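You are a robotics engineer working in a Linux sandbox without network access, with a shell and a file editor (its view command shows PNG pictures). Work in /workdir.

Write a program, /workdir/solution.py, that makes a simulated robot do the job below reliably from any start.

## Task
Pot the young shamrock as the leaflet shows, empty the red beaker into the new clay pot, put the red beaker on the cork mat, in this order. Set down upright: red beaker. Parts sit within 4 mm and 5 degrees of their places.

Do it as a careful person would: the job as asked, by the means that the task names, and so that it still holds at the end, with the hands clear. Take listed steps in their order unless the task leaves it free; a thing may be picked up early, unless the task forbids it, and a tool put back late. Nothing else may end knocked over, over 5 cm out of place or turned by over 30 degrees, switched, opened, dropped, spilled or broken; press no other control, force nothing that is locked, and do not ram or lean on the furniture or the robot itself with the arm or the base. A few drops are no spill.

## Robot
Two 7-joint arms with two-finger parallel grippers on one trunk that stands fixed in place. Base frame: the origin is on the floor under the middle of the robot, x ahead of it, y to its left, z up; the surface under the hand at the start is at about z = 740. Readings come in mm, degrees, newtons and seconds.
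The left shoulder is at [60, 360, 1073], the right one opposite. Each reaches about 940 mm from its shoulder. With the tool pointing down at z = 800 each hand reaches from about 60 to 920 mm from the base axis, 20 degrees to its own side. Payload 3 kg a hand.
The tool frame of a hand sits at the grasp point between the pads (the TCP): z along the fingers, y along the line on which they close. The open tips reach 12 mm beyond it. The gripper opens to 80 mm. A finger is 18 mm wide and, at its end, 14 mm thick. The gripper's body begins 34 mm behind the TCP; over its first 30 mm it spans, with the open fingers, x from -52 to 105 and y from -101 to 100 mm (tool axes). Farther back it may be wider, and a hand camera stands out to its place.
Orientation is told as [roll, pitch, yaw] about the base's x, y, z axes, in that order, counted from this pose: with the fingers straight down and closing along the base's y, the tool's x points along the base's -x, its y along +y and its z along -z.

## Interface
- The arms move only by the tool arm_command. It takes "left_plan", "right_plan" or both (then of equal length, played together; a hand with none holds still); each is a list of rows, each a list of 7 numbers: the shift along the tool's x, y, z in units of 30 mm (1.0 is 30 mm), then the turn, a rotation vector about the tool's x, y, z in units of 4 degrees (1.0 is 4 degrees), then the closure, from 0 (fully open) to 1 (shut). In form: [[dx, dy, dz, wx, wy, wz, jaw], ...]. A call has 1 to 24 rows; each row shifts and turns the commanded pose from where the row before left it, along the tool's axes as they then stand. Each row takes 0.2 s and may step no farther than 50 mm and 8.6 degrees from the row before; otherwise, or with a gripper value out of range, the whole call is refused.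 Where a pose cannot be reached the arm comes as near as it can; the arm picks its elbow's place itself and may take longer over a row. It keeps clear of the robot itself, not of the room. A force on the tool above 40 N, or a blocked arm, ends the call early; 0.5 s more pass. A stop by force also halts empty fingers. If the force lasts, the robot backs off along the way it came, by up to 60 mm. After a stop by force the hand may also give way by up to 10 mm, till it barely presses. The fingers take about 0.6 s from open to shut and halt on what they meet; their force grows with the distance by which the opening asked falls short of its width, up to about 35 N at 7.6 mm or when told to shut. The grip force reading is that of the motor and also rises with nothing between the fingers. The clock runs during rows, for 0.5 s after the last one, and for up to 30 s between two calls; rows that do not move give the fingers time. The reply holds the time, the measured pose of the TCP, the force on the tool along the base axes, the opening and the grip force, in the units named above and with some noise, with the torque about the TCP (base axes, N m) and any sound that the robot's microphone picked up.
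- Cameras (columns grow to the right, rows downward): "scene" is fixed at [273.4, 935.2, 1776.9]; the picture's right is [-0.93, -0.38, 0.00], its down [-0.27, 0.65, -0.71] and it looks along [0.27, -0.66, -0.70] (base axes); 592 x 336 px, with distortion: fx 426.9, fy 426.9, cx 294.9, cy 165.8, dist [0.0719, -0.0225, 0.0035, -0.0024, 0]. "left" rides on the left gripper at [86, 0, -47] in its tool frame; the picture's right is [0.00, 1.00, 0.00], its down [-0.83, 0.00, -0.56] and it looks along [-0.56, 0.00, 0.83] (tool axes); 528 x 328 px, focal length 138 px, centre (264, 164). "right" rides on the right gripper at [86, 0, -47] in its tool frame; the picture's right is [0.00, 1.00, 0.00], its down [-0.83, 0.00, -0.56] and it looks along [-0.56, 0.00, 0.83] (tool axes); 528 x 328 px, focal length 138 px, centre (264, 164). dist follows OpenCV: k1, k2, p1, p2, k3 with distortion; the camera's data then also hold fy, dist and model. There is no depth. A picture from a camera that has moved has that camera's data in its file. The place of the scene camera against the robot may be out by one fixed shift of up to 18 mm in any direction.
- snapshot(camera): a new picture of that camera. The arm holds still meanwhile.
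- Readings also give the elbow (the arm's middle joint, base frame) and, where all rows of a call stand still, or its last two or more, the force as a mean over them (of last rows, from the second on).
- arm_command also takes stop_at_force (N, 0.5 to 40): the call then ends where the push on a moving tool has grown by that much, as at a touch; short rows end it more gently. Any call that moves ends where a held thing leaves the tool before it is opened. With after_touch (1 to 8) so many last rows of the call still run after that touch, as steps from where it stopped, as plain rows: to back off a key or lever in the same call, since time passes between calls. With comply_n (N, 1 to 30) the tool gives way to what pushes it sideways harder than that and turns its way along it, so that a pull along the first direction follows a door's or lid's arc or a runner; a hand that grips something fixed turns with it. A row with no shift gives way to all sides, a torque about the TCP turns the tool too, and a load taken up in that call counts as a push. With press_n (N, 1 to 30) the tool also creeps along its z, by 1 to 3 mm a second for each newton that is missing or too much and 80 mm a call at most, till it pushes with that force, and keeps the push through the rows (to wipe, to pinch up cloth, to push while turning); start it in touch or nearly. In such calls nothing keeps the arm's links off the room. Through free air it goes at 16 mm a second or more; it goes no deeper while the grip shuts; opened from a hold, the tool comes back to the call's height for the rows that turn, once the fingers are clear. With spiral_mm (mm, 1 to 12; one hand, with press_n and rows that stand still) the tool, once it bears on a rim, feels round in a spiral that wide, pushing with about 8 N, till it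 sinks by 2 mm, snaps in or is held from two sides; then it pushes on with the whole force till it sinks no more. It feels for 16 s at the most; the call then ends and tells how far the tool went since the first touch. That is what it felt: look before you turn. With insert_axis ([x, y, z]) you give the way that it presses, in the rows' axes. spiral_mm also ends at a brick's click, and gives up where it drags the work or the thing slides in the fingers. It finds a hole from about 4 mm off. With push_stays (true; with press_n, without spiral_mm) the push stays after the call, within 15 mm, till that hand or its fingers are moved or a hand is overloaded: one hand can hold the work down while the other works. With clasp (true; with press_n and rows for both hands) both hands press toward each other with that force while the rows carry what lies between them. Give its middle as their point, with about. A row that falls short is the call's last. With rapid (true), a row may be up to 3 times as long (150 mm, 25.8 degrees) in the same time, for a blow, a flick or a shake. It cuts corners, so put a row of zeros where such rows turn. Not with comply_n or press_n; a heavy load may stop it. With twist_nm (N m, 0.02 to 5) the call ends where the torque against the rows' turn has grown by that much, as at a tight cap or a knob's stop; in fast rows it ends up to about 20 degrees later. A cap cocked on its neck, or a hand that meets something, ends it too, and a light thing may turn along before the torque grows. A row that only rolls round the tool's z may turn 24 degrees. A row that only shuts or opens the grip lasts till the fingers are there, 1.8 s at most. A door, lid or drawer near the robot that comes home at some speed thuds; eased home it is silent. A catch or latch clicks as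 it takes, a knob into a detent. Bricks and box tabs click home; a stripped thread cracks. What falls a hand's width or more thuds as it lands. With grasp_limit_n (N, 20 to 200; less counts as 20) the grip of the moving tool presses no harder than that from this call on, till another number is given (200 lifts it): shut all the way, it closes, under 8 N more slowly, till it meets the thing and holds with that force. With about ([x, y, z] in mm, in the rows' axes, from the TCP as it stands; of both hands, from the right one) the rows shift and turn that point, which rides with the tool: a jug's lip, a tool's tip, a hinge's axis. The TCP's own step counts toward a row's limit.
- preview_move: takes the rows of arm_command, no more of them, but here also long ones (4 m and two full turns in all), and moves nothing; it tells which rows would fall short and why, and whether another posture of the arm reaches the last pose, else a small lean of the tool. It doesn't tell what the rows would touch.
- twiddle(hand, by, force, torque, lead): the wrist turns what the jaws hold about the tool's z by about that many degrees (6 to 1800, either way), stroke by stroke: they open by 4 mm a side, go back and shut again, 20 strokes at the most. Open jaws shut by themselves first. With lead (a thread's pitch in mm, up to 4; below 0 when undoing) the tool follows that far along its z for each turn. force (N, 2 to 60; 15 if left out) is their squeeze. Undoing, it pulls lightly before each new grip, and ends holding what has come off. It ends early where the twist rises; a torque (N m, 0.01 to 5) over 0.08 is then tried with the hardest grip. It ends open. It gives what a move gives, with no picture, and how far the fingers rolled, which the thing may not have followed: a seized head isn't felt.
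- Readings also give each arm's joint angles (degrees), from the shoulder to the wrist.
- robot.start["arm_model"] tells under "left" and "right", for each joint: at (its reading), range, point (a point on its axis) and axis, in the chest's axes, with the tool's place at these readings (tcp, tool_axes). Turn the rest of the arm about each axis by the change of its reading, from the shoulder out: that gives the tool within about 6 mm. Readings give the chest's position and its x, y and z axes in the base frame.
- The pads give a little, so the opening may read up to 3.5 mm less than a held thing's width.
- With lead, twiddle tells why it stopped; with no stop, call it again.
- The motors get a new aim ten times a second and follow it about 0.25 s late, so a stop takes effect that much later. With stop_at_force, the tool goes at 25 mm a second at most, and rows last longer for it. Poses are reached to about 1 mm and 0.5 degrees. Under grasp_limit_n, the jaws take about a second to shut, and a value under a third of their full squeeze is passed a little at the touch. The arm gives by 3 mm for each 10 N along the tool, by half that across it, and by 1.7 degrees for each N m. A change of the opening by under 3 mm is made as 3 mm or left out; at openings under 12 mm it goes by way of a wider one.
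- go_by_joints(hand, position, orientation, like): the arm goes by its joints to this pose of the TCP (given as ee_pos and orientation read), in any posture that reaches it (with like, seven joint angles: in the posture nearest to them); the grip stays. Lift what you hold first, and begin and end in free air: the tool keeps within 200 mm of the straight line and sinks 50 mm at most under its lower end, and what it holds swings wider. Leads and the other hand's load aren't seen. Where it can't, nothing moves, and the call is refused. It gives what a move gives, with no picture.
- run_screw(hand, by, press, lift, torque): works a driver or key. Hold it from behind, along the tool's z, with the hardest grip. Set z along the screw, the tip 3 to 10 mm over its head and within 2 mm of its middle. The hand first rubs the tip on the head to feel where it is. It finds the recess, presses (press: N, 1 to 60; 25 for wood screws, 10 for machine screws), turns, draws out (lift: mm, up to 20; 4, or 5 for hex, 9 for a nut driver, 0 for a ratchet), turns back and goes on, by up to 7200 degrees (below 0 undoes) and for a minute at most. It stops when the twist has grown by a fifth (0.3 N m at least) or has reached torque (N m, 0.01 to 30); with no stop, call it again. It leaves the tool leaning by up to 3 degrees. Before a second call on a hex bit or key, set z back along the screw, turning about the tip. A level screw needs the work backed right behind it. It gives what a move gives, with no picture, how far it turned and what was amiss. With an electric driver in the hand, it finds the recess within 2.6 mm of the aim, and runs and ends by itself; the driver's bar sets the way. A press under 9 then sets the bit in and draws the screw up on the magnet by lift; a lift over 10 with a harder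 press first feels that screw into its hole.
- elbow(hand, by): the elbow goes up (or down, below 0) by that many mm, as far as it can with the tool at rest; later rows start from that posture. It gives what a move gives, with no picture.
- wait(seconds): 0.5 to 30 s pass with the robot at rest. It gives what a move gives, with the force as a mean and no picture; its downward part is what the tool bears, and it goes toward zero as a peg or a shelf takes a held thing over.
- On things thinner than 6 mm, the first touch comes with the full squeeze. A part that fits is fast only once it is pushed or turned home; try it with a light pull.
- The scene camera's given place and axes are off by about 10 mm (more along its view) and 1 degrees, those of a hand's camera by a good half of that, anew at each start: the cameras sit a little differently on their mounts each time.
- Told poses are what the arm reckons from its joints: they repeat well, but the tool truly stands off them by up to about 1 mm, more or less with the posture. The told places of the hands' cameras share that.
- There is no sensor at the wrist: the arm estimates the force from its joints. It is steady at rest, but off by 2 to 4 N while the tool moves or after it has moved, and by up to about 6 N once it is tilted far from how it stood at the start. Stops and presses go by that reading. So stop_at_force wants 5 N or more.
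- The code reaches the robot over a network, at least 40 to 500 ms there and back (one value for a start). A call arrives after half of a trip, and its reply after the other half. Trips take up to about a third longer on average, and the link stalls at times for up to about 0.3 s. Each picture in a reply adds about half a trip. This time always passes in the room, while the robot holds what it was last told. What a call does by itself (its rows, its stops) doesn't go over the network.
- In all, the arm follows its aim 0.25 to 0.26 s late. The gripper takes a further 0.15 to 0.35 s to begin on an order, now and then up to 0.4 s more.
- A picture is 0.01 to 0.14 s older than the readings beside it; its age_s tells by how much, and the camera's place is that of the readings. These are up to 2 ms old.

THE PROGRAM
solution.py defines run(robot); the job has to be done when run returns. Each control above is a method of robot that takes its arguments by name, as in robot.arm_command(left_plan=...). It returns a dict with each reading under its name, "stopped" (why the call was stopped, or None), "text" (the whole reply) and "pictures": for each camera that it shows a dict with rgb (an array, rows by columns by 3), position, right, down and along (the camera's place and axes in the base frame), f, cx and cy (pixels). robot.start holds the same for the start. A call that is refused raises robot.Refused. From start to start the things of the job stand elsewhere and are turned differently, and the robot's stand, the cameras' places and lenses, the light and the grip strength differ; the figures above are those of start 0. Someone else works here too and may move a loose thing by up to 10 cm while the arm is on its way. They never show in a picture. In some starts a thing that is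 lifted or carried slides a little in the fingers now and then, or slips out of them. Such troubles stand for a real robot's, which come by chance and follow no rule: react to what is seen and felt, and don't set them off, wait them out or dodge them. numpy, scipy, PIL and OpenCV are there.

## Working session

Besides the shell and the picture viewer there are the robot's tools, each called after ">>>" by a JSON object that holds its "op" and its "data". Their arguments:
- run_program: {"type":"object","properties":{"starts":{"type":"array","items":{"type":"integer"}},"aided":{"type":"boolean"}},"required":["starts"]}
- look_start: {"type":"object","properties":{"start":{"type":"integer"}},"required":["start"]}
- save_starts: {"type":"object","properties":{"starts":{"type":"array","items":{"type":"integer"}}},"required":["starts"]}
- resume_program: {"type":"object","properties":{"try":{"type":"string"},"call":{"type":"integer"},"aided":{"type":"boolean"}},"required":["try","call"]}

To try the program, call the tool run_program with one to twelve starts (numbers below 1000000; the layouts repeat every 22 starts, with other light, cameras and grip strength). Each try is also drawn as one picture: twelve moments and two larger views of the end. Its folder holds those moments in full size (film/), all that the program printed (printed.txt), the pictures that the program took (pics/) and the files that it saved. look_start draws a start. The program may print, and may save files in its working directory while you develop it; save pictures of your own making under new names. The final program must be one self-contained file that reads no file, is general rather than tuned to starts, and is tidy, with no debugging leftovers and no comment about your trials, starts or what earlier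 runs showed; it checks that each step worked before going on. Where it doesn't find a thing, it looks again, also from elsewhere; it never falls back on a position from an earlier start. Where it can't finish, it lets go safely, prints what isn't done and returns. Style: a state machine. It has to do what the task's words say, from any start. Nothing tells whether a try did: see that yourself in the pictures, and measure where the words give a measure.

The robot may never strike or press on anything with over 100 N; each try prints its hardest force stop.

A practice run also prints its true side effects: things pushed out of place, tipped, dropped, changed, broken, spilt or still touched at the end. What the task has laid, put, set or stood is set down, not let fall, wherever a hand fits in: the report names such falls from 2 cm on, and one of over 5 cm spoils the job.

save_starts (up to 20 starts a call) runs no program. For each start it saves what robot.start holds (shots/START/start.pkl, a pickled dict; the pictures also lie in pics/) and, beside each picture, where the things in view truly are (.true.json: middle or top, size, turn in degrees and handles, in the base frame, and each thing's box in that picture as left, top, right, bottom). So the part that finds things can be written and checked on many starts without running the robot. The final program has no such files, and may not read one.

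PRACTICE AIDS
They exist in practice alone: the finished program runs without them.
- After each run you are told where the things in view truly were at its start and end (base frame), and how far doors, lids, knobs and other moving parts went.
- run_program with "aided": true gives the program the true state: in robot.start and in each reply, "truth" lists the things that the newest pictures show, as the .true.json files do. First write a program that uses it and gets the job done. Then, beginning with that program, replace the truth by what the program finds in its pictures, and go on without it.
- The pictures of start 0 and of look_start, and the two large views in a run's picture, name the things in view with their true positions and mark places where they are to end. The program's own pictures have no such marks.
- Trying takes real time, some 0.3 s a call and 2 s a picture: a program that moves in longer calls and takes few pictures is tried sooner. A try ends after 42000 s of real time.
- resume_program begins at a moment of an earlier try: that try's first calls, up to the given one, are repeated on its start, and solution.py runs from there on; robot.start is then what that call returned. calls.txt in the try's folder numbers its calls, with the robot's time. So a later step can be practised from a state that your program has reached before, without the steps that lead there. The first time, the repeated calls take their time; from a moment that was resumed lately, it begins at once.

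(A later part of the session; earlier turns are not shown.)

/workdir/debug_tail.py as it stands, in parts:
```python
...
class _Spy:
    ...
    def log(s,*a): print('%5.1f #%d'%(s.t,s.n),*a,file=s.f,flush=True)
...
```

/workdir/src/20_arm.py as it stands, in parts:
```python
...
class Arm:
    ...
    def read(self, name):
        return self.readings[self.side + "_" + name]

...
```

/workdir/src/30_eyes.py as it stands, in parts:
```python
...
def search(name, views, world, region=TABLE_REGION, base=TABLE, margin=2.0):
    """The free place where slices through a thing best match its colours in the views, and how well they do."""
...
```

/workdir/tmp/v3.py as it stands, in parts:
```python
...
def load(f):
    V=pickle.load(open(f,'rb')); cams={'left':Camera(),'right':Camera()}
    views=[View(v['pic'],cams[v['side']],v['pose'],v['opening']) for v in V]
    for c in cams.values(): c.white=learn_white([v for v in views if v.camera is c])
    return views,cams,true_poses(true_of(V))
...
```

>>> {"op": "run_program", "data": {"starts": [8,10,12,13,14,15], "aided": true}}

```text
start 8: the program ran to its end; ended at 491 s after 262 calls; force stops 0; side effects: something was spilt; picture: runs/087_start8/film.png
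truly, at the start (base frame, mm): wooden pot stand middle [644.0, -73.0, 750.0], turned -92.0 degrees; yellow name label middle [609.0, -264.0, 769.0], turned -98.0 degrees; glazed saucer middle [855.0, 298.0, 753.0], turned -52.0 degrees; new clay pot middle [633.0, 181.0, 783.0], turned 176.0 degrees; drainage disc middle [805.0, 76.0, 746.0], turned 131.0 degrees; coir disc middle [857.0, -25.0, 747.0], turned -115.0 degrees; young shamrock middle [901.0, -130.0, 763.0], turned -116.0 degrees; red beaker middle [705.0, -257.0, 810.0], turned -72.0 degrees; cork mat top [732.0, -480.0, 745.0], turned -73.0 degrees; little label block middle [609.0, -264.0, 750.0], turned -98.0 degrees
truly, at the end (base frame, mm): wooden pot stand middle [644.0, -73.0, 750.0], turned -92.0 degrees; yellow name label middle [557.0, -71.0, 769.0], turned -92.0 degrees; glazed saucer middle [659.0, -74.0, 759.0], turned -110.0 degrees; new clay pot middle [660.0, -73.0, 795.0], turned 174.0 degrees; young shamrock middle [662.0, -76.0, 807.0], turned -104.0 degrees; red beaker middle [731.0, -482.0, 816.0], turned -88.0 degrees; cork mat top [732.0, -480.0, 745.0], turned -73.0 degrees
truly, parts that move: fourth young leaf tuft turns from -45 (shut) to 60 (open) degrees: 0 at the start, -31.2 to 0 on the way, -0.6 at the end; fifth young leaf tuft turns from -45 (shut) to 60 (open) degrees: 0 at the start, -6.9 to 0 on the way, -0.3 at the end; third young leaf tuft turns from -45 (shut) to 60 (open) degrees: 0 at the start, -0.6 to 7.1 on the way, -0.5 at the end; first young leaf tuft turns from -45 (shut) to 60 (open) degrees: 0 at the start, -18.3 to 0.7 on the way, 0.7 at the end; second young leaf tuft turns from -45 (shut) to 60 (open) degrees: 0 at the start, -21.4 to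 0 on the way, -0.5 at the end

start 10: the program ran to its end; ended at 829 s after 355 calls; force stops 0; side effects: none; picture: runs/087_start10/film.png
truly, at the start (base frame, mm): wooden pot stand middle [811.0, -81.0, 750.0], turned -161.0 degrees; yellow name label middle [648.0, -86.0, 769.0], turned -95.0 degrees; glazed saucer middle [614.0, 257.0, 753.0], turned -95.0 degrees; new clay pot middle [815.0, 276.0, 783.0], turned 168.0 degrees; drainage disc middle [599.0, 392.0, 746.0], turned 75.0 degrees; coir disc middle [842.0, 442.0, 747.0], turned 24.0 degrees; young shamrock middle [781.0, -320.0, 763.0], turned 138.0 degrees; red beaker middle [557.0, -79.0, 810.0], turned -76.0 degrees; cork mat top [616.0, -222.0, 745.0], turned -95.0 degrees; first young leaf tuft middle [755.0, -307.0, 830.0], turned to 0.0 degrees (shut -45.0, open 60.0); fifth young leaf tuft middle [785.0, -293.0, 834.0], turned to 0.0 degrees (shut -45.0, open 60.0); second young leaf tuft middle [763.0, -341.0, 834.0], turned to 0.0 degrees (shut -45.0, open 60.0); third young leaf tuft middle [795.0, -342.0, 838.0], turned to 0.0 degrees (shut -45.0, open 60.0); fourth young leaf tuft middle [807.0, -315.0, 836.0], turned to 0.0 degrees (shut -45.0, open 60.0)
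truly, at the end (base frame, mm): wooden pot stand middle [811.0, -81.0, 750.0], turned -161.0 degrees; yellow name label middle [784.0, 3.0, 769.0], turned -161.0 degrees; glazed saucer middle [816.0, -96.0, 759.0], turned -98.0 degrees; new clay pot middle [817.0, -96.0, 795.0], turned 69.0 degrees; young shamrock middle [817.0, -97.0, 807.0], turned 151.0 degrees; red beaker middle [614.0, -223.0, 816.0], turned -114.0 degrees; cork mat top [616.0, -222.0, 745.0], turned -95.0 degrees
truly, parts that move: first young leaf tuft turns from -45 (shut) to 60 (open) degrees: 0 at the start, -0.8 to 0 on the way, -0.3 at the end; fifth young leaf tuft turns from -45 (shut) to 60 (open) degrees: 0 at the start, -35.4 to 0 on the way, -0.3 at the end; second young leaf tuft turns from -45 (shut) to 60 (open) degrees: 0 at the start, -17.8 to 0.1 on the way, 0.1 at the end; third young leaf tuft turns from -45 (shut) to 60 (open) degrees: 0 at the start, -0.7 to 0.1 on the way, -0.6 at the end; fourth young leaf tuft turns from -45 (shut) to 60 (open) degrees: 0 at the start, -0.1 to 0 on the way, -0.1 at the end

start 12: the program ran to its end; ended at 527 s after 244 calls; force stops 0; side effects: none; picture: runs/087_start12/film.png
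truly, at the start (base frame, mm): wooden pot stand middle [731.0, 28.0, 750.0], turned 70.0 degrees; yellow name label middle [681.0, -157.0, 769.0], turned -85.0 degrees; glazed saucer middle [685.0, 309.0, 753.0], turned -176.0 degrees; new clay pot middle [851.0, 290.0, 783.0], turned 89.0 degrees; drainage disc middle [594.0, 445.0, 746.0], turned -104.0 degrees; coir disc middle [731.0, 514.0, 747.0], turned -168.0 degrees; young shamrock middle [795.0, -197.0, 763.0], turned -58.0 degrees; red beaker middle [770.0, -323.0, 810.0], turned 75.0 degrees; cork mat top [619.0, -321.0, 745.0], turned 61.0 degrees; fourth young leaf tuft middle [768.0, -194.0, 836.0], turned to 0.0 degrees (shut -45.0, open 60.0); fifth young leaf tuft middle [784.0, -222.0, 834.0], turned to 0.0 degrees (shut -45.0, open 60.0); third young leaf tuft middle [788.0, -172.0, 838.0], turned to 0.0 degrees (shut -45.0, open 60.0); first young leaf tuft middle [817.0, -216.0, 830.0], turned to 0.0 degrees (shut -45.0, open 60.0); second young leaf tuft middle [818.0, -182.0, 834.0], turned to 0.0 degrees (shut -45.0, open 60.0)
truly, at the end (base frame, mm): wooden pot stand middle [712.0, 39.0, 750.0], turned 44.0 degrees; yellow name label middle [772.0, -23.0, 769.0], turned 44.0 degrees; glazed saucer middle [700.0, 50.0, 759.0], turned 156.0 degrees; new clay pot middle [700.0, 50.0, 795.0], turned 41.0 degrees; coir disc middle [700.0, 51.0, 777.0], turned 134.0 degrees; young shamrock middle [700.0, 52.0, 807.0], turned 1.0 degrees; red beaker middle [617.0, -320.0, 816.0], turned 61.0 degrees; cork mat top [619.0, -321.0, 745.0], turned 61.0 degrees
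truly, parts that move: fourth young leaf tuft turns from -45 (shut) to 60 (open) degrees: 0 at the start, -10.9 to 0 on the way, -0.5 at the end; fifth young leaf tuft turns from -45 (shut) to 60 (open) degrees: 0 at the start, -0.7 to 0 on the way, -0.7 at the end; third young leaf tuft turns from -45 (shut) to 60 (open) degrees: 0 at the start, -0.6 to 0 on the way, -0.5 at the end; first young leaf tuft turns from -45 (shut) to 60 (open) degrees: 0 at the start, 0 to 0 on the way, 0 at the end; second young leaf tuft turns from -45 (shut) to 60 (open) degrees: 0 at the start, -21.9 to 0 on the way, -0.4 at the end

start 13: the program ran to its end; ended at 590 s after 269 calls; force stops 0; side effects: none; picture: runs/087_start13/film.png
truly, at the start (base frame, mm): wooden pot stand middle [805.0, -172.0, 750.0], turned -81.0 degrees; yellow name label middle [606.0, -288.0, 769.0], turned -100.0 degrees; glazed saucer middle [623.0, 104.0, 753.0], turned -31.0 degrees; new clay pot middle [827.0, 35.0, 783.0], turned -6.0 degrees; drainage disc middle [653.0, 277.0, 746.0], turned 17.0 degrees; coir disc middle [869.0, 288.0, 747.0], turned 35.0 degrees; young shamrock middle [762.0, -368.0, 763.0], turned -156.0 degrees; red beaker middle [850.0, -505.0, 810.0], turned 160.0 degrees; cork mat top [710.0, -528.0, 745.0], turned -115.0 degrees; first young leaf tuft middle [739.0, -386.0, 830.0], turned to 0.0 degrees (shut -45.0, open 60.0); fifth young leaf tuft middle [739.0, -353.0, 834.0], turned to 0.0 degrees (shut -45.0, open 60.0); second young leaf tuft middle [773.0, -393.0, 834.0], turned to 0.0 degrees (shut -45.0, open 60.0); fourth young leaf tuft middle [768.0, -342.0, 836.0], turned to 0.0 degrees (shut -45.0, open 60.0); third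 young leaf tuft middle [787.0, -364.0, 838.0], turned to 0.0 degrees (shut -45.0, open 60.0)
truly, at the end (base frame, mm): wooden pot stand middle [805.0, -172.0, 750.0], turned -81.0 degrees; yellow name label middle [719.0, -186.0, 769.0], turned -80.0 degrees; glazed saucer middle [822.0, -170.0, 759.0], turned -51.0 degrees; new clay pot middle [823.0, -168.0, 795.0], turned -29.0 degrees; coir disc middle [821.0, -167.0, 777.0], turned -157.0 degrees; young shamrock middle [824.0, -167.0, 807.0], turned -144.0 degrees; red beaker middle [710.0, -528.0, 816.0], turned 149.0 degrees; cork mat top [710.0, -528.0, 745.0], turned -115.0 degrees
truly, parts that move: first young leaf tuft turns from -45 (shut) to 60 (open) degrees: 0 at the start, -1 to 0 on the way, -0.7 at the end; fifth young leaf tuft turns from -45 (shut) to 60 (open) degrees: 0 at the start, -32.7 to 0 on the way, -0.5 at the end; second young leaf tuft turns from -45 (shut) to 60 (open) degrees: 0 at the start, -17.2 to 0 on the way, -0.5 at the end; fourth young leaf tuft turns from -45 (shut) to 60 (open) degrees: 0 at the start, 0 to 0 on the way, -0 at the end; third young leaf tuft turns from -45 (shut) to 60 (open) degrees: 0 at the start, 0 to 0 on the way, 0 at the end

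start 14: the program ran to its end; ended at 639 s after 293 calls; force stops 0; side effects: none; picture: runs/087_start14/film.png
truly, at the start (base frame, mm): wooden pot stand middle [766.0, -48.0, 750.0], turned -84.0 degrees; yellow name label middle [688.0, -228.0, 769.0], turned -119.0 degrees; glazed saucer middle [612.0, 168.0, 753.0], turned -167.0 degrees; new clay pot middle [809.0, 149.0, 783.0], turned -88.0 degrees; drainage disc middle [611.0, 332.0, 746.0], turned 127.0 degrees; coir disc middle [835.0, 313.0, 747.0], turned 22.0 degrees; young shamrock middle [822.0, -199.0, 763.0], turned 78.0 degrees; red beaker middle [800.0, -322.0, 810.0], turned 32.0 degrees; cork mat top [642.0, -393.0, 745.0], turned -178.0 degrees; cork mat middle [642.0, -393.0, 743.0], turned -178.0 degrees; little label block middle [688.0, -228.0, 750.0], turned -119.0 degrees; second young leaf tuft middle [795.0, -194.0, 834.0], turned to 0.0 degrees (shut -45.0, open 60.0); third young leaf tuft middle [810.0, -222.0, 838.0], turned to 0.0 degrees (shut -45.0, open 60.0)
truly, at the end (base frame, mm): wooden pot stand middle [766.0, -48.0, 750.0], turned -84.0 degrees; yellow name label middle [679.0, -57.0, 769.0], turned -84.0 degrees; glazed saucer middle [782.0, -48.0, 759.0], turned 169.0 degrees; new clay pot middle [783.0, -48.0, 795.0], turned -100.0 degrees; coir disc middle [781.0, -49.0, 777.0], turned 12.0 degrees; young shamrock middle [784.0, -48.0, 807.0], turned 82.0 degrees; red beaker middle [635.0, -391.0, 816.0], turned 35.0 degrees; cork mat middle [642.0, -393.0, 743.0], turned -178.0 degrees
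truly, parts that move: second young leaf tuft turns from -45 (shut) to 60 (open) degrees: 0 at the start, -21.2 to 0 on the way, -0.6 at the end; third young leaf tuft turns from -45 (shut) to 60 (open) degrees: 0 at the start, -0.5 to 0 on the way, -0.3 at the end; first young leaf tuft turns from -45 (shut) to 60 (open) degrees: 0 at the start, 0 to 0 on the way, 0 at the end; fifth young leaf tuft turns from -45 (shut) to 60 (open) degrees: 0 at the start, -0.7 to 0 on the way, -0.6 at the end; fourth young leaf tuft turns from -45 (shut) to 60 (open) degrees: 0 at the start, -11.9 to 0 on the way, -0.5 at the end

start 15: the program ran to its end; ended at 590 s after 262 calls; force stops 0; side effects: none; picture: runs/087_start15/film.png
truly, at the start (base frame, mm): wooden pot stand middle [812.0, -82.0, 750.0], turned -110.0 degrees; yellow name label middle [609.0, -144.0, 769.0], turned -70.0 degrees; glazed saucer middle [604.0, 166.0, 753.0], turned 111.0 degrees; new clay pot middle [829.0, 148.0, 783.0], turned -73.0 degrees; drainage disc middle [755.0, 321.0, 746.0], turned 152.0 degrees; coir disc middle [630.0, 384.0, 747.0], turned 109.0 degrees; young shamrock middle [803.0, -316.0, 763.0], turned 89.0 degrees; red beaker middle [762.0, -401.0, 810.0], turned 75.0 degrees; cork mat top [651.0, -374.0, 745.0], turned -86.0 degrees; second young leaf tuft middle [775.0, -316.0, 834.0], turned to 0.0 degrees (shut -45.0, open 60.0); third young leaf tuft middle [795.0, -341.0, 838.0], turned to 0.0 degrees (shut -45.0, open 60.0); first young leaf tuft middle [795.0, -288.0, 830.0], turned to 0.0 degrees (shut -45.0, open 60.0); little label block middle [609.0, -144.0, 750.0], turned -70.0 degrees; cork mat middle [651.0, -374.0, 743.0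], turned -86.0 degrees; fifth young leaf tuft middle [826.0, -301.0, 834.0], turned to 0.0 degrees (shut -45.0, open 60.0); fourth young leaf tuft middle [824.0, -333.0, 836.0], turned to 0.0 degrees (shut -45.0, open 60.0)
truly, at the end (base frame, mm): wooden pot stand middle [812.0, -82.0, 750.0], turned -110.0 degrees; yellow name label middle [730.0, -53.0, 769.0], turned -110.0 degrees; glazed saucer middle [826.0, -89.0, 759.0], turned 93.0 degrees; new clay pot middle [828.0, -88.0, 795.0], turned -77.0 degrees; young shamrock middle [830.0, -87.0, 807.0], turned 157.0 degrees; red beaker middle [650.0, -373.0, 816.0], turned 79.0 degrees; cork mat top [651.0, -374.0, 745.0], turned -86.0 degrees; cork mat middle [651.0, -374.0, 743.0], turned -86.0 degrees
truly, parts that move: second young leaf tuft turns from -45 (shut) to 60 (open) degrees: 0 at the start, -16.5 to 0.3 on the way, 0.3 at the end; third young leaf tuft turns from -45 (shut) to 60 (open) degrees: 0 at the start, -0.7 to 0 on the way, -0.7 at the end; first young leaf tuft turns from -45 (shut) to 60 (open) degrees: 0 at the start, -0.7 to 0 on the way, -0.4 at the end; fifth young leaf tuft turns from -45 (shut) to 60 (open) degrees: 0 at the start, -31 to 0 on the way, -0.3 at the end; fourth young leaf tuft turns from -45 (shut) to 60 (open) degrees: 0 at the start, 0 to 0.1 on the way, 0 at the end
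```

```bash
cd /workdir; python3 lg.py 087 150; grep -h "REL\|POUR" runs/087_*/log.txt | cut -c1-150 | grep -v "REL labe"
```

```text
### 087_start8 sauL1 potL1 draL0 shaR6* coiR11* coiR1 shaL2 labL0 beaR0 pour@135
#108 MOVED shamrock [ 1. 3. -2.] tilt 1 tcp [-13. -8. 86.] -> [-13. -7. 85.]
END  sauc (0.5,-1) pot (-0.6,0) drai (0.4,2) coir (1.4,2.1) sham (2.4,2.1) labe (1,0.5) beak (1.6,-1.5)
### 087_start10 sauR1 sauR1 sauR1 potL0 draL1* draR5 coiL1* coiR5 shaR0 shaR0 beaL0* labL0 beaR0 pour@119
#30 MOVED saucer [-30. -90. 1.] tilt 0 tcp [-89. 0. 142.] -> [-88. -0. 53.]
#31 confirm v12 saucer False s0.01/204 e(30.1,90,-0.9)
#36 seek v14 saucer True e(0.6,-0.8,-0.9) x2
#47 the held thing left x2
#47 carry -> recover x2
#214 watch v66 doubted {'shamrock'}
#214 seek v66 shamrock True e(0.5,-1.1,0.0 y0)
END  sauc (0.2,-0.2) pot (-0.8,0.1) drai (0.5,0.8) coir (-0.5,1.1) sham (-0.5,1.1) labe (-1.8,-0.7) beak (1.2,-1.9)
### 087_start12 staL3* sauL1 potL1 draL1 coiL1 shaR3 labR4 beaR0 pour@269
END  sauc (-1,0.2) pot (-1,0.2) drai (1.8,0.3) coir (-0.3,1) sham (0.4,1.7) labe (0.1,1.2) beak (-0.1,2.2)
### 087_start13 sauR1 potR0 draL1* draR1 coiL0* coiR1 shaR0 labR4 beaR0 pour@45
END  sauc (0.7,1.1) pot (-1.1,2.4) drai (0,3.2) coir (-2.4,0.6) sham (-2,3.5) labe (0.4,0.4) beak (0,0)
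### 087_start14 sauR1 potL0 draL8 coiL9 beaR0* shaR2 labR3 beaL0 pour@2 beaR0
#195 STOP stopped in row 1 (right hand): it sank and bears again, or is held from two sides; the com
#234 carry -> divert
#275 MOVED beaker [-13. -4. 0.] tilt 0 tcp [ -0. 1. -12.] -> [ -0. 1. -12.] x2
END  sauc (1.7,-0.1) pot (1.8,0.9) drai (3.7,-0.3) coir (2.6,-1.2) sham (1.9,1.9) labe (-0.1,0) beak (6.9,-2.2)
### 087_start15 sauR1 potL0 draL1* draR5 coiL1* coiR5 shaR0 labL0 beaR0 pour@119
END  sauc (1.8,-0.5) pot (0.2,1.1) drai (0.5,0.1) coir (1.7,2.7) sham (-1.5,2.6) labe (0.8,0.5) beak (-1.1,-0.9)
153.7 #69 REL sauc g1 o5.3 t0 0.6 0.8 1.9 > 0.6 0.8 -13.1
197.4 #89 REL pot g0 o7.1 t0 -0.1 0.2 0.8 > -0.1 0.2 0.8
263.8 #108 REL drai g1 o53.3 t0 0.9 -0.5 0.5 > 0.9 -0.5 0.5
321.5 #132 REL drai g5 o53.6 t9 0.5 0.4 0.5 > 1.8 -0.2 -31.5
396.7 #160 REL coir g1 o53.9 t0 0.7 0.7 1.0 > 0.7 0.7 1.0
454.1 #184 REL coir g5 o53.6 t9 1.5 0.8 1.0 > 1.5 0.8 -18.0
560.5 #236 REL sham g0 o33.2 t3 1.0 -0.1 1.0 > 1.0 -0.1 0.0
622.8 #268 REL beak g0 o53.6 t0 0.3 -1.0 0.1 > -0.7 -1.2 0.1
734.5 #322 POUR (120, -60, 60) az -90 plant-rel 119 e(0.0,-0.8,-0.8) e(1.9,0.3,1.7) TRUEMISS (-0.1,2.0) z784 tilt0
794.1 #340 REL beak g0 o53.6 t0 -2.1 1.1 1.1 > -2.1 1.1 1.1
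108.2 #44 REL stan g3 o20.4 t0 0.4 0.3 -0.1 > 0.4 0.3 -0.1
151.9 #67 REL sauc g1 o6.6 t1 0.1 -0.9 -0.1 > 0.1 -0.9 -15.1
191.6 #88 REL pot g1 o5.7 t0 -0.0 0.1 0.8 > -0.0 0.1 0.8
230.9 #107 REL drai g1 o53.4 t9 0.5 0.6 -0.5 > -0.7 2.5 -29.5
290.3 #135 REL coir g1 o53.4 t9 0.8 0.3 0.0 > 1.8 0.1 -16.0
343.9 #161 REL sham g3 o34.5 t0 -0.6 0.2 1.0 > 0.3 -0.2 0.0
433.7 #211 POUR (270, -60, 60) az -90 plant-rel 269 e(-1.4,1.8,-0.8) e(-0.4,-0.0,1.2) TRUEMISS (-1.0,1.7) z784 tilt0
493.2 #229 REL beak g0 o52.5 t1 -0.8 0.2 1.1 > -2.2 0.2 1.1
 96.2 #45 REL sauc g1 o6.8 t0 -0.0 -0.9 0.9 > -0.0 -0.9 -13.1
135.1 #66 REL pot g0 o6.8 t0 0.5 0.7 0.8 > 1.0 2.1 0.8
199.8 #87 REL drai g1 o53.2 t0 1.4 1.4 0.5 > 2.1 0.7 0.5
245.3 #108 REL drai g1 o53.6 t9 0.9 -0.8 1.5 > -1.4 -0.7 -29.5
309.1 #133 REL coir g0 o53.2 t0 -1.2 0.7 1.0 > -1.5 1.7 1.0
354.8 #154 REL coir g1 o53.2 t9 1.9 0.6 1.0 > 2.9 0.5 -16.0
406.5 #181 REL sham g0 o35.0 t1 -0.4 0.7 1.0 > -0.4 0.7 0.0
496.5 #233 POUR (45, -60, 60) az -99 plant-rel 45 e(0.2,-0.5,-0.8) e(0.1,-0.4,0.6) TRUEMISS (-1.1,2.4) z784 tilt0
554.5 #251 REL beak g0 o52.8 t0 0.1 -0.6 1.1 > -0.8 -1.2 1.1
104.1 #45 REL sauc g1 o6.8 t0 1.2 0.2 -1.1 > 1.0 -1.2 -15.1
144.1 #65 REL pot g0 o6.6 t0 0.1 1.1 0.8 > 0.1 1.1 0.8
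194.3 #87 REL drai g8 o53.3 t9 1.0 -1.5 -1.5 > -1.2 -1.6 -35.5
253.7 #114 REL coir g9 o53.6 t9 1.7 -0.0 -1.0 > 3.2 -1.8 -22.0
328.5 #150 REL beak g0 o52.5 t0 0.5 0.9 0.1 > 0.5 0.9 0.1
381.6 #175 REL sham g2 o34.2 t2 -1.5 -0.3 1.0 > -2.4 0.2 0.0
478.5 #224 POUR (0, 60, 60) az 84 plant-rel 2 e(-1.2,0.6,-0.8) e(0.3,0.4,-0.3 t0/1) TRUEMISS (0.9,2.0) z784 tilt0
537.9 #242 REL beak g0 o52.6 t0 -0.3 1.0 0.1 > -1.4 -2.4 0.1
605.1 #278 REL beak g0 o53.0 t0 -1.6 1.2 1.1 > -8.0 3.1 1.1
 98.8 #45 REL sauc g1 o6.5 t0 -0.7 1.0 -1.1 > -0.0 0.2 -16.1
136.5 #65 REL pot g0 o7.6 t0 -0.7 2.0 0.8 > 0.1 1.4 0.8
191.4 #84 REL drai g1 o53.6 t0 -0.7 0.7 0.5 > 0.0 0.0 0.5
239.0 #107 REL drai g5 o54.0 t9 0.5 1.0 -0.5 > 0.3 2.0 -29.5
303.8 #131 REL coir g1 o53.2 t0 0.9 -0.5 1.0 > 0.9 -0.5 1.0
348.6 #152 REL coir g5 o53.6 t9 0.3 1.0 0.0 > -0.5 -0.2 -18.0
406.0 #179 REL sham g0 o36.9 t1 0.5 2.8 2.0 > 0.0 0.9 0.0
498.4 #229 POUR (120, -60, 60) az -84 plant-rel 119 e(-1.1,0.8,-0.8) e(0.3,-1.2,2.1) TRUEMISS (1.7,2.7) z784 tilt0
556.7 #247 REL beak g0 o53.2 t0 -1.1 -2.4 1.1 > -2.0 -2.0 1.1
 83.3 #44 REL sauc g1 o5.0 t0 -0.1 0.2 -0.1 > -0.1 0.2 -13.1
107.9 #62 REL pot g1 o7.4 t0 -0.4 1.7 0.8 > -0.4 1.7 0.8
150.3 #84 REL drai g0 o53.6 t9 1.8 -1.2 -0.5 > 2.6 -1.7 -29.5
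204.5 #110 REL sham g6 o36.3 t5 0.6 -0.8 2.0 > -2.0 1.0 0.0
268.9 #132 REL coir g11 o53.3 t0 0.9 0.5 1.0 > 0.9 0.5 1.0
300.5 #151 REL coir g1 o53.6 t9 -0.2 -1.2 0.0 > -1.2 -1.2 -16.0
345.0 #179 REL sham g2 o34.1 t2 -0.6 1.2 1.0 > 0.8 1.4 0.0
407.2 #224 POUR (135, -60, 60) az 30 plant-rel 135 e(-2.5,-0.5,-0.8) e(-0.2,-0.1,0.4) TRUEMISS (1.3,3.1) z784 tilt0
462.4 #244 REL beak g0 o53.0 t1 -1.5 1.2 1.1 > -1.7 0.3 1.1
```

```bash
cd /workdir; cat /tmp/top.py; cat /tmp/cr2.py; tail -30 runs/087_start8/log.txt | cut -c1-170; ls runs/087_start8 | tail -20
```

```text
# top.py run : the after-views laid flat on the stand's top, x up
exec(open('/workdir/show.py').read().split("if __name__")[0])
run=sys.argv[1]; ims=[]
for f in sorted(glob.glob('/workdir/runs/%s/v*.pkl'%run))[-3:]:
    v=vload(run,f[-7:-4]); c=place_of(v.world['pot']); g=raised(grid_of([(c[0]-190,c[0]+190),(c[1]-190,c[1]+190)],1.0),755)
    ims.append(cv2.remap(np.clip((v.rgb/255)**.65*255,0,255).astype(np.uint8),v.project(g).astype(np.float32),None,cv2.INTER_CUBIC)[::-1,::-1])
save('/workdir/tmp/a.png',np.hstack(ims))
# cr2.py name halfwidth run:view ... crops round a thing; negative view counts from the end
exec(open('/workdir/show.py').read().split("if __name__")[0])
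ims=[]; w=int(sys.argv[2]); n=ALIAS[sys.argv[1][:4]] if sys.argv[1]!='pot' else 'pot'; S=int(__import__('os').environ.get('S',330))
for a in sys.argv[3:]:
    run,i=a.split(':'); i=int(i)
    if i<0: i=int(sorted(glob.glob('/workdir/runs/%s/v*.pkl'%run))[i][-7:-4])
    v=vload(run+'/../'+glob.glob('/workdir/runs/'+run)[0].split('/')[-1] if 0 else run,i); c=np.clip(v.project(place_of(v.world[n])[None]+UP*80)[0],w,(528-w,328-w)).astype(int)
    ims.append(cv2.resize(np.clip((v.rgb/255)**.65*255,0,255).astype(np.uint8)[c[1]-w:c[1]+w,c[0]-w:c[0]+w][::-1,::-1],(S,S),interpolation=cv2.INTER_CUBIC))
save('/workdir/tmp/a.png',sheet(ims,min(4,len(ims))))
362.8 #193 weigh_up v61 True o56.1 priore(0.2,-1.2,0.7 y1) s0.90/136 e(-0.3,-1.1,0.8 y1) 
362.8 #193 confirm v61 stand True s1.00/201 e(-0.9,-1.2,0.1 y-0) 
371.9 #197 REL labe g0 o56.1 t1 -1.3 -0.1 0.3 > -1.3 -0.1 0.3
371.9 #197 set_down -> check goal z747 TRUEMISS (1.0,0.5) z747 tilt0 
373.6 #199 confirm v62 stand True s1.00/153 e(-1.1,-0.7,0.1 y-0) 
373.6 #199 examine v62 label True s0.98/54 e(-1.8,-0.1,-0.3 y-0) 
373.6 #199 judge label TRUEMISS (1.0,0.5) z747 tilt0 todo 2  
373.6 #199 choose == soil: beaker right grip0 cost6  (1s cpu)
383.3 #203 confirm v63 beaker True s0.82/141 e(0.3,0.2,-0.1) 
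385.2 #205 confirm v64 beaker True s0.82/158 e(0.0,-0.2,-0.1) 
387.1 #207 confirm v65 beaker True s0.91/180 e(0.1,-0.6,-0.1) 
389.1 #209 confirm v66 beaker True s0.88/206 e(0.3,-0.6,-0.1) 
391.0 #211 confirm v67 beaker True s0.78/249 e(0.1,-0.7,-0.1) 
392.9 #213 confirm v68 beaker True s0.87/250 e(0.2,-0.9,-0.1) 
394.6 #215 confirm v69 beaker True s0.89/250 e(0.3,-0.7,-0.1) 
396.3 #217 confirm v70 beaker True s0.81/139 e(0.4,-0.6,-0.1) 
400.8 #221 weigh_up v71 True o53.3 priore(-0.7,-1.9,-0.5) s0.90/144 e(-0.5,-0.2,0.7) 
400.8 #221 grasp open 53.3 -> carry intool [0.3 0.2 1.4] 
404.8 #223 weigh_up v72 True o53.3 priore(-0.7,-0.2,0.5 t0/1) s0.89/141 e(-0.5,-0.6,0.6 t1/1) 
407.2 #224 POUR (135, -60, 60) az 30 plant-rel 135 e(-2.5,-0.5,-0.8) e(-0.2,-0.1,0.4) TRUEMISS (1.3,3.1) z784 tilt0
448.0 #234 weigh_up v73 True o53.0 priore(0.3,-0.7,1.5 t0/1) s0.89/142 e(0.3,-0.7,1.5 t0/1) 
452.6 #236 weigh_up v74 True o53.0 priore(-0.0,-0.3,0.9) s0.82/148 e(0.2,0.6,0.6 t1/0) 
453.7 #238 weigh_up v75 True o53.0 priore(0.4,1.1,0.6 t0/1) s0.83/149 e(0.5,1.3,0.6 t1/1) 
457.0 #240    STOP arm_command stopped in row 7 (right hand): the force on the tool changed by as much as was asked; the 
462.4 #244 REL beak g0 o53.0 t1 -1.5 1.2 1.1 > -1.7 0.3 1.1
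462.4 #244 set_down -> check goal z745 TRUEMISS (1.6,-1.5) z746 tilt0 
469.9 #249 confirm v76 mat True s0.93/124 e(-0.6,0.3,-0.5 y-0) 
469.9 #249 examine v76 beaker True s0.79/90 e(-0.0,0.1,-1.1) 
469.9 #249 judge beaker TRUEMISS (1.6,-1.5) z746 tilt0 todo 0  
491.4 #262 END todo [] [] sauc (0.5,-1.0) z746 tilt0 pot (-0.6,-0.0) z752 tilt0 drai (0.4,2.0) z759 tilt0 coir (1.4,2.1) z771 tilt0 sham (2.4,2.1) z784 tilt0 labe (1.0,0.
v060.pkl
v061.pkl
v062.pkl
v063.pkl
v064.pkl
v065.pkl
v066.pkl
v067.pkl
v068.pkl
v069.pkl
v070.pkl
v071.pkl
v072.pkl
v073.pkl
v074.pkl
v075.pkl
v076.pkl
v077.pkl
v078.pkl
v079.pkl
```

View /workdir/runs/087_start8/film.png

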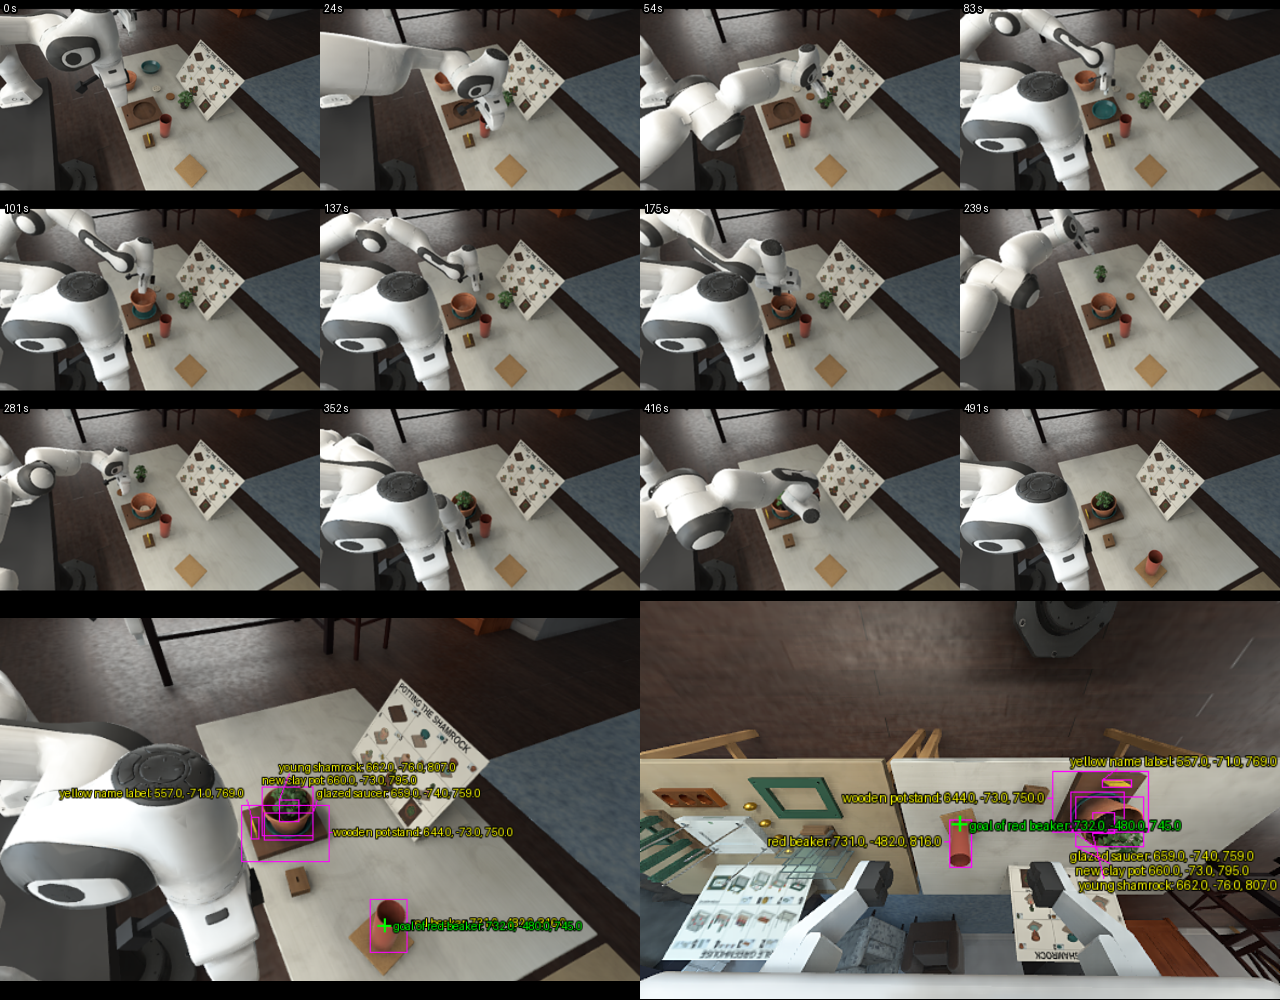

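```bash
cd /workdir; python3 /tmp/top.py 087_start8; cat runs/087_start8/printed.txt | head; ls runs/087_start8 | grep -v '^v0'
```

```text
calls.txt
film
film.png
log.txt
pics
printed.txt
solution.py
```

View /workdir/tmp/a.png

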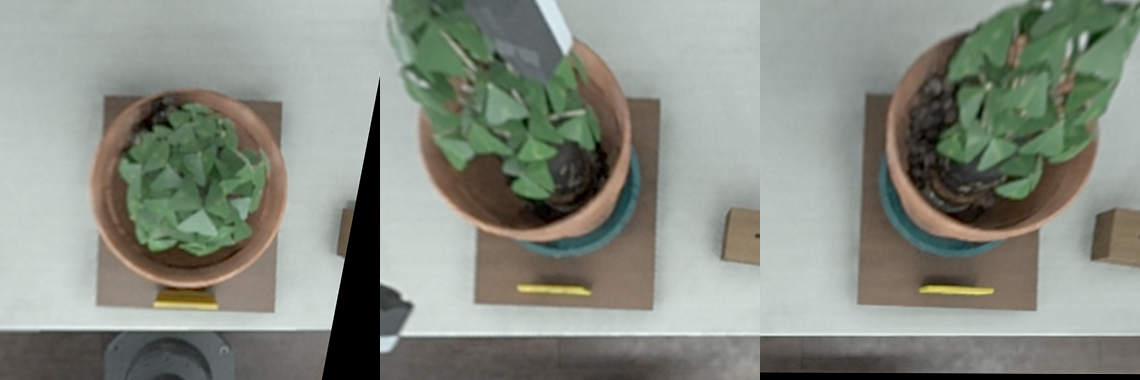

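```bash
cd /workdir; S=420 python3 /tmp/cr2.py pot 60 087_start8:77 087_start8:79 087_start8:73; cat /tmp/x_p.py 2>/dev/null | head -50; cat xp.sh xr.sh; cat mkresume.py
```

```text
def lip_of(P): R=apply(P,ring(29,140)); return R[R[:,2].argmin()]
def HOOK(job,S):
    job.name='beaker'; job.held=np.array(HELD); job.arm.closure=1.0; arm=job.arm
    def go():
        pot=job.world['pot']; yaw=yaw_of(job.world['shamrock'])
        goals=np.array([[upright(*place_of(pot),yaw+az+180+a*sense) @ upright(-r-OUT,0,h,-SKEW*np.sign(side)) @ frame(axes=turning((0,t,0))) @ upright(*-LIP,side) for t,r,h,a in TAB] for az in AZ for side in (90,-90,60,-60,75,-75) for sense in (-np.sign(side),)])
        job.delivery=plan_delivery(arm,'beaker',arm.pose@job.held,goals,job.world); arm.follow(job.delivery.path@inverse(job.held))
        G=job.delivery.goal; tools=G@inverse(job.held); S.log('POURED plant-rel',[round((bearing(lip_of(g)-place_of(pot))-yaw)%360) for g in G[[4,-1]]])
        cmd=arm.command; tr=[]; job.look(arm); p0=np.array(S.T['shamrock']['centre'][:2]+[S.T['shamrock']['yaw']])
        def c2(rows,**k):
            cmd(rows,**k); tr.append('%.0f:%d,%d,%d'%(tilt_of(arm.pose@job.held),*(np.array(S.T['shamrock']['centre'][:2]+[S.T['shamrock']['yaw']])-p0)))
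        arm.command=c2
        ok=arm.follow(tools[:4],step=15,turn=4) and arm.follow(tools[4:5],step=5,turn=1.5) and arm.follow(tools[5:],linger=LINGER,shake=SHAKE); S.wait(seconds=1.)
        arm.follow(tools[::-1],step=15,turn=5); arm.command=cmd; S.log('PLANT',*tr); arm.follow([shifted(arm.pose,unit((arm.chain.shoulder*(1,1.6,1)-place_of(arm.pose))*(1,1,0))*250)])
        job.park=lambda a:0; other=[a for a in job.arms if a is not arm][0]; az=bearing(lip_of(G[-3])-place_of(pot))
        for d in (heading(az)*60+UP*270,heading(az)*20+(-90,0,330),(-60,60,380)):
            ch=plan_view(other,place_of(pot)+d,place_of(pot),job.world)
            if ch and other.swing(*ch): job.look(other)
        job.todo=[]; globals()['AFTER']=False
    job.survey=go
OLD=[(t,r,h,0) for t,r,h in POUR]; TAB=OLD; OUT=0; STEP=5; TURN=1; NOTCH=(50,130,200,275,347); TUFT=(25,97,175,245,325); AZ=NOTCH
SKEW=15
def low(r=63,a=0,dz=0): return [(0,104,250,-a),(30,94,226,-a),(60,78,172,-a),(85,r+3,112,-a),(104,r,92+dz,-a),(116,r,96+dz,-.7*a),(122,r,99+dz,-.2*a),(128,r,106+dz,.3*a),(134,r,113+dz,.8*a),(140,r,120+dz,a),(144,r,125+dz,a)]
def low(r=61,a=0,dz=0): return [(0,104,250,-a),(30,94,226,-a),(60,78,172,-a),(85,r+3,114,-a),(102,r,96+dz,-a),(111,r,97+dz,-a),(117,r,100+dz,-.5*a),(123,r,105+dz,0),(129,r,112+dz,.5*a),(135,r,119+dz,a),(144,r,128+dz,a)]

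LINGER=5; SHAKE=4; SKEW=13
def low(r=62,a=30,dz=0,z=(93,95,98,103,111,125),w=(112,126)): return [(0,104,250,-a),(30,94,226,-a),(60,76,168,-a),(80,r+2,122,-a)]+[(t,r,np.interp(t,(100,112,118,124,130,143),z)+dz,np.interp(t,w,(-a,a))) for t in np.arange(100,143,2.5)]
def low(r=62,a=60,dz=0,z=(93,95,98,103,111,125),w=(111,124)): return [(0,104,250,-a),(30,94,226,-a),(60,76,168,-a),(80,r+2,122,-a)]+[(t,r,np.interp(t,(100,112,118,124,130,143),z)+dz,np.interp(t,w,(-a,0))) for t in np.arange(100,143,2.5)]
def low(r=62,a=60,dz=0,z=(93,95,98,103,111,125),w=(111,124),L=None):
    L=a if L is None else L
    return [(0,104,250,-L),(30,94,226,-L),(60,76,168,-(L+a)/2),(80,r+2,122,-a)]+[(t,r,np.interp(t,(100,112,118,124,130,143),z)+dz,np.interp(t,w,(-a,0))) for t in np.arange(100,143,2.5)]
#!/bin/bash
cat /tmp/${ST:-st11h}.py /tmp/x_p.py > /tmp/t.py; echo "$1" >> /tmp/t.py; /workdir/build.sh debug /tmp/t.py
#!/bin/bash
# newest run: log lines and after-views
cd /workdir; d=$(ls runs | tail -1); grep -hE "POURED|STOP|TEXT|Error" runs/$d/log.txt | cut -c1-160; S=${S:-300} python3 /tmp/cr2.py pot ${1:-85} $d:-3
# mkresume.py run view first_todo -> prints tail that restores the job's state
import sys,pickle,glob,lib0
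run,i,first=sys.argv[1],int(sys.argv[2]),sys.argv[3]; cams={}
for k in range(1,i+1):
    d=pickle.load(open('/workdir/runs/%s/v%03d.pkl'%(run,k),'rb')); cams[d['side']]=(d['mount'],d['white'])
    if k==11: g=d['world']
for k in range(i+1,200):
    if all(c[1] is not None for c in cams.values()): break
    e=pickle.load(open('/workdir/runs/%s/v%03d.pkl'%(run,k),'rb'))
    if cams[e['side']][1] is None: cams[e['side']]=(e['mount'],e['white'])
st=dict(cams={k:(m.tolist(),w.tolist()) for k,(m,w) in cams.items()},world={k:p.tolist() for k,p in d['world'].items()},g={k:p.tolist() for k,p in g.items()},side=d['side'],truth=d['truth'])
print('STATE=%r\nFIRST=%r\nMODEL=%r'%(st,first,lib0.MODEL))
print('''
_J=Job.__init__
def _init(self,robot):
    robot.start.setdefault('arm_model',MODEL); robot.start.setdefault('chest position',[0,0,1072.9]); robot.start.setdefault('chest axes',np.eye(3).tolist())
    _J(self,robot); robot.T.update(STATE['truth'])
    if 'left_ee_pos' not in self.readings: self.readings.update(robot.wait(seconds=.5))
    for a in self.arms:
        self.cameras[a].mount,self.cameras[a].white=map(np.array,STATE['cams'][a.side])
        if a.side==STATE['side']: self.arm=a
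    self.world=World({k:np.array(p) for k,p in STATE['world'].items()}); self.todo=self.todo[self.todo.index(FIRST):]
    self.ground=cv2.convexHull(np.vstack([apply(np.array(p),SHAPES[n].skin)[:,:2] for n,p in STATE['g'].items()]).astype(np.float32))
    self.survey=lambda:self.choose
Job.__init__=_init
''')
```

View /workdir/tmp/a.png

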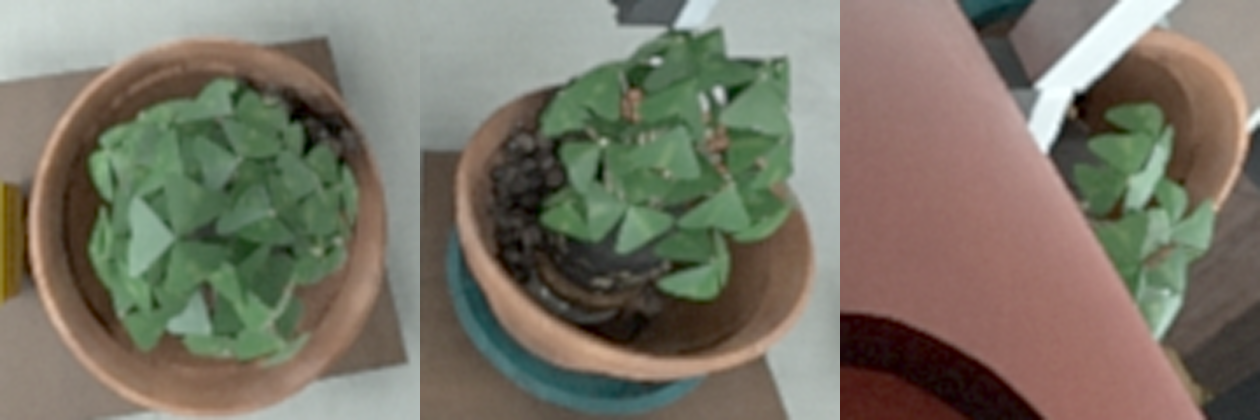

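```bash
cd /workdir; cat > /tmp/q1.py <<'E'
import sys,re,glob,pickle,numpy as np
for pre in sys.argv[1:]:
  for d in sorted(glob.glob('/workdir/runs/%s*'%pre)):
    try: L=open(d+'/log.txt').read()
    except: continue
    m=re.search(r'POUR \((\S+), (\S+), (\S+)\) az (\S+) .*TRUEMISS \((\S+),(\S+)\)',L); e=re.search(r'END .*',L)
    if not m or not e: continue
    M={k:np.array([float(a),float(b)]) for k,a,b in re.findall(r'(\w+) \((\S+),(\S+)\)',e[0])}
    T=pickle.load(open(sorted(glob.glob(d+'/v*.pkl'))[-1],'rb'))['truth']; a=np.radians(float(m[4])-T['stand']['yaw']); u=np.array([np.cos(a),np.sin(a)]); v=np.array([-u[1],u[0]])*np.sign(float(m[2]))
    b=np.array([float(m[5]),float(m[6])]); s=M['sham']-b; n=np.linalg.norm
    print(d[14:].ljust(12),m[1].rjust(3),m[2].rjust(3),m[3],'az',m[4].rjust(4),'push %4.1f %4.1f'%(-s@u,s@v),'| before %.1f after %.1f rel.pot %.1f |'%(n(b),n(M['sham']),n(M['sham']-M['pot'])),' '.join('%s %.1f'%(k,n(M[k])) for k in ('sauc','pot','drai','coir','labe','beak')))
E
python3 /tmp/q1.py 068 069 07 081 085 087
```

```text
068_start14  195 -60 60 az  -85 push  0.0  0.0 | before 2.6 after 2.6 rel.pot 2.0 | sauc 1.7 pot 1.1 drai 2.3 coir 1.7 labe 1.3 beak 2.0
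068_start15  120 -60 60 az  -91 push  0.9 -0.0 | before 1.8 after 1.1 rel.pot 1.4 | sauc 1.9 pot 2.5 drai 2.7 coir 1.1 labe 0.9 beak 1.0
068_start16  195 -60 40 az  -23 push  1.3 -0.5 | before 1.7 after 0.3 rel.pot 1.0 | sauc 2.3 pot 1.3 drai 1.3 coir 3.1 labe 0.9 beak 1.0
068_start17  270 -60 60 az  -92 push  1.0 -1.0 | before 1.3 after 2.5 rel.pot 3.2 | sauc 2.0 pot 0.7 drai 2.5 coir 2.5 labe 1.6 beak 2.0
068_start18  345 -90 60 az -126 push  0.0  0.0 | before 3.9 after 3.9 rel.pot 4.0 | sauc 2.1 pot 2.2 drai 2.5 coir 3.9 labe 0.7 beak 1.4
068_start19  345  60 60 az   91 push  0.0  0.0 | before 1.1 after 1.1 rel.pot 1.0 | sauc 1.7 pot 0.4 drai 4.2 coir 2.1 labe 1.4 beak 0.0
068_start20  135 -60 60 az  -73 push  0.9 -0.4 | before 3.2 after 2.4 rel.pot 2.2 | sauc 2.5 pot 1.1 drai 1.5 coir 2.1 labe 0.4 beak 1.0
068_start21  345 -60 60 az  -99 push  1.0  0.2 | before 1.2 after 2.0 rel.pot 2.2 | sauc 1.6 pot 0.3 drai 3.0 coir 2.7 labe 0.7 beak 2.2
081_start0   270 -60 60 az  -94 push  1.0  0.0 | before 6.1 after 6.5 rel.pot 5.5 | sauc 0.4 pot 1.1 drai 8.0 coir 4.6 labe 0.2 beak 1.0
081_start1   270 -60 60 az  -85 push  1.0 -0.1 | before 3.3 after 3.1 rel.pot 2.2 | sauc 1.5 pot 1.5 drai 1.0 coir 3.7 labe 0.4 beak 1.0
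081_start2   255 -60 60 az  -85 push  1.9 -1.2 | before 2.1 after 3.2 rel.pot 1.5 | sauc 1.3 pot 1.9 drai 0.9 coir 2.7 labe 0.4 beak 2.1
081_start3   225 -60 40 az  -12 push  2.2 -0.5 | before 3.3 after 1.0 rel.pot 0.0 | sauc 1.0 pot 1.0 drai 4.3 coir 2.5 labe 0.7 beak 1.0
081_start4   210 -60 60 az    9 push  1.0 -0.2 | before 1.8 after 2.6 rel.pot 2.2 | sauc 2.2 pot 1.4 drai 2.2 coir 3.5 labe 0.8 beak 2.0
081_start5   120 -60 60 az  -83 push  1.0 -0.2 | before 0.6 after 0.8 rel.pot 1.0 | sauc 1.5 pot 0.6 drai 2.4 coir 0.6 labe 0.4 beak 1.4
085_start10  120 -60 60 az  -91 push  5.0  2.0 | before 3.5 after 7.2 rel.pot 7.1 | sauc 0.3 pot 1.8 drai 4.8 coir 3.4 labe 0.5 beak 6.3
085_start11  120 -60 60 az  -92 push  1.0  0.0 | before 0.4 after 1.3 rel.pot 1.4 | sauc 0.8 pot 1.3 drai 3.4 coir 2.5 labe 0.3 beak 1.0
085_start6   135 -60 60 az   -4 push  1.0  0.1 | before 3.0 after 2.4 rel.pot 0.0 | sauc 2.4 pot 2.4 drai 3.3 coir 3.0 labe 0.6 beak 2.0
085_start7   210 -60 60 az  -99 push  1.0  0.2 | before 2.0 after 1.3 rel.pot 2.8 | sauc 2.7 pot 2.9 drai 2.7 coir 1.2 labe 0.9 beak 1.0
085_start9    60 -60 60 az   18 push  1.9 -0.7 | before 0.4 after 1.6 rel.pot 1.0 | sauc 1.1 pot 0.6 drai 1.2 coir 1.9 labe 1.1 beak 1.0
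087_start10  120 -60 60 az  -90 push  1.0 -0.1 | before 2.0 after 1.2 rel.pot 1.0 | sauc 0.3 pot 0.8 drai 0.9 coir 1.2 labe 1.9 beak 2.2
087_start12  270 -60 60 az  -90 push  1.0 -1.0 | before 2.0 after 1.7 rel.pot 2.1 | sauc 1.0 pot 1.0 drai 1.8 coir 1.0 labe 1.2 beak 2.2
087_start13   45 -60 60 az  -99 push  1.2 -0.8 | before 2.6 after 4.0 rel.pot 1.4 | sauc 1.3 pot 2.6 drai 3.2 coir 2.5 labe 0.6 beak 0.0
087_start14    0  60 60 az   84 push  1.0 -0.1 | before 2.2 after 2.7 rel.pot 1.0 | sauc 1.7 pot 2.0 drai 3.7 coir 2.9 labe 0.1 beak 7.2
087_start15  120 -60 60 az  -84 push  2.9 -1.3 | before 3.2 after 3.0 rel.pot 2.3 | sauc 1.9 pot 1.1 drai 0.5 coir 3.2 labe 0.9 beak 1.4
087_start8   135 -60 60 az   30 push  1.4  0.4 | before 3.4 after 3.2 rel.pot 3.7 | sauc 1.1 pot 0.6 drai 2.0 coir 2.5 labe 1.1 beak 2.2
```

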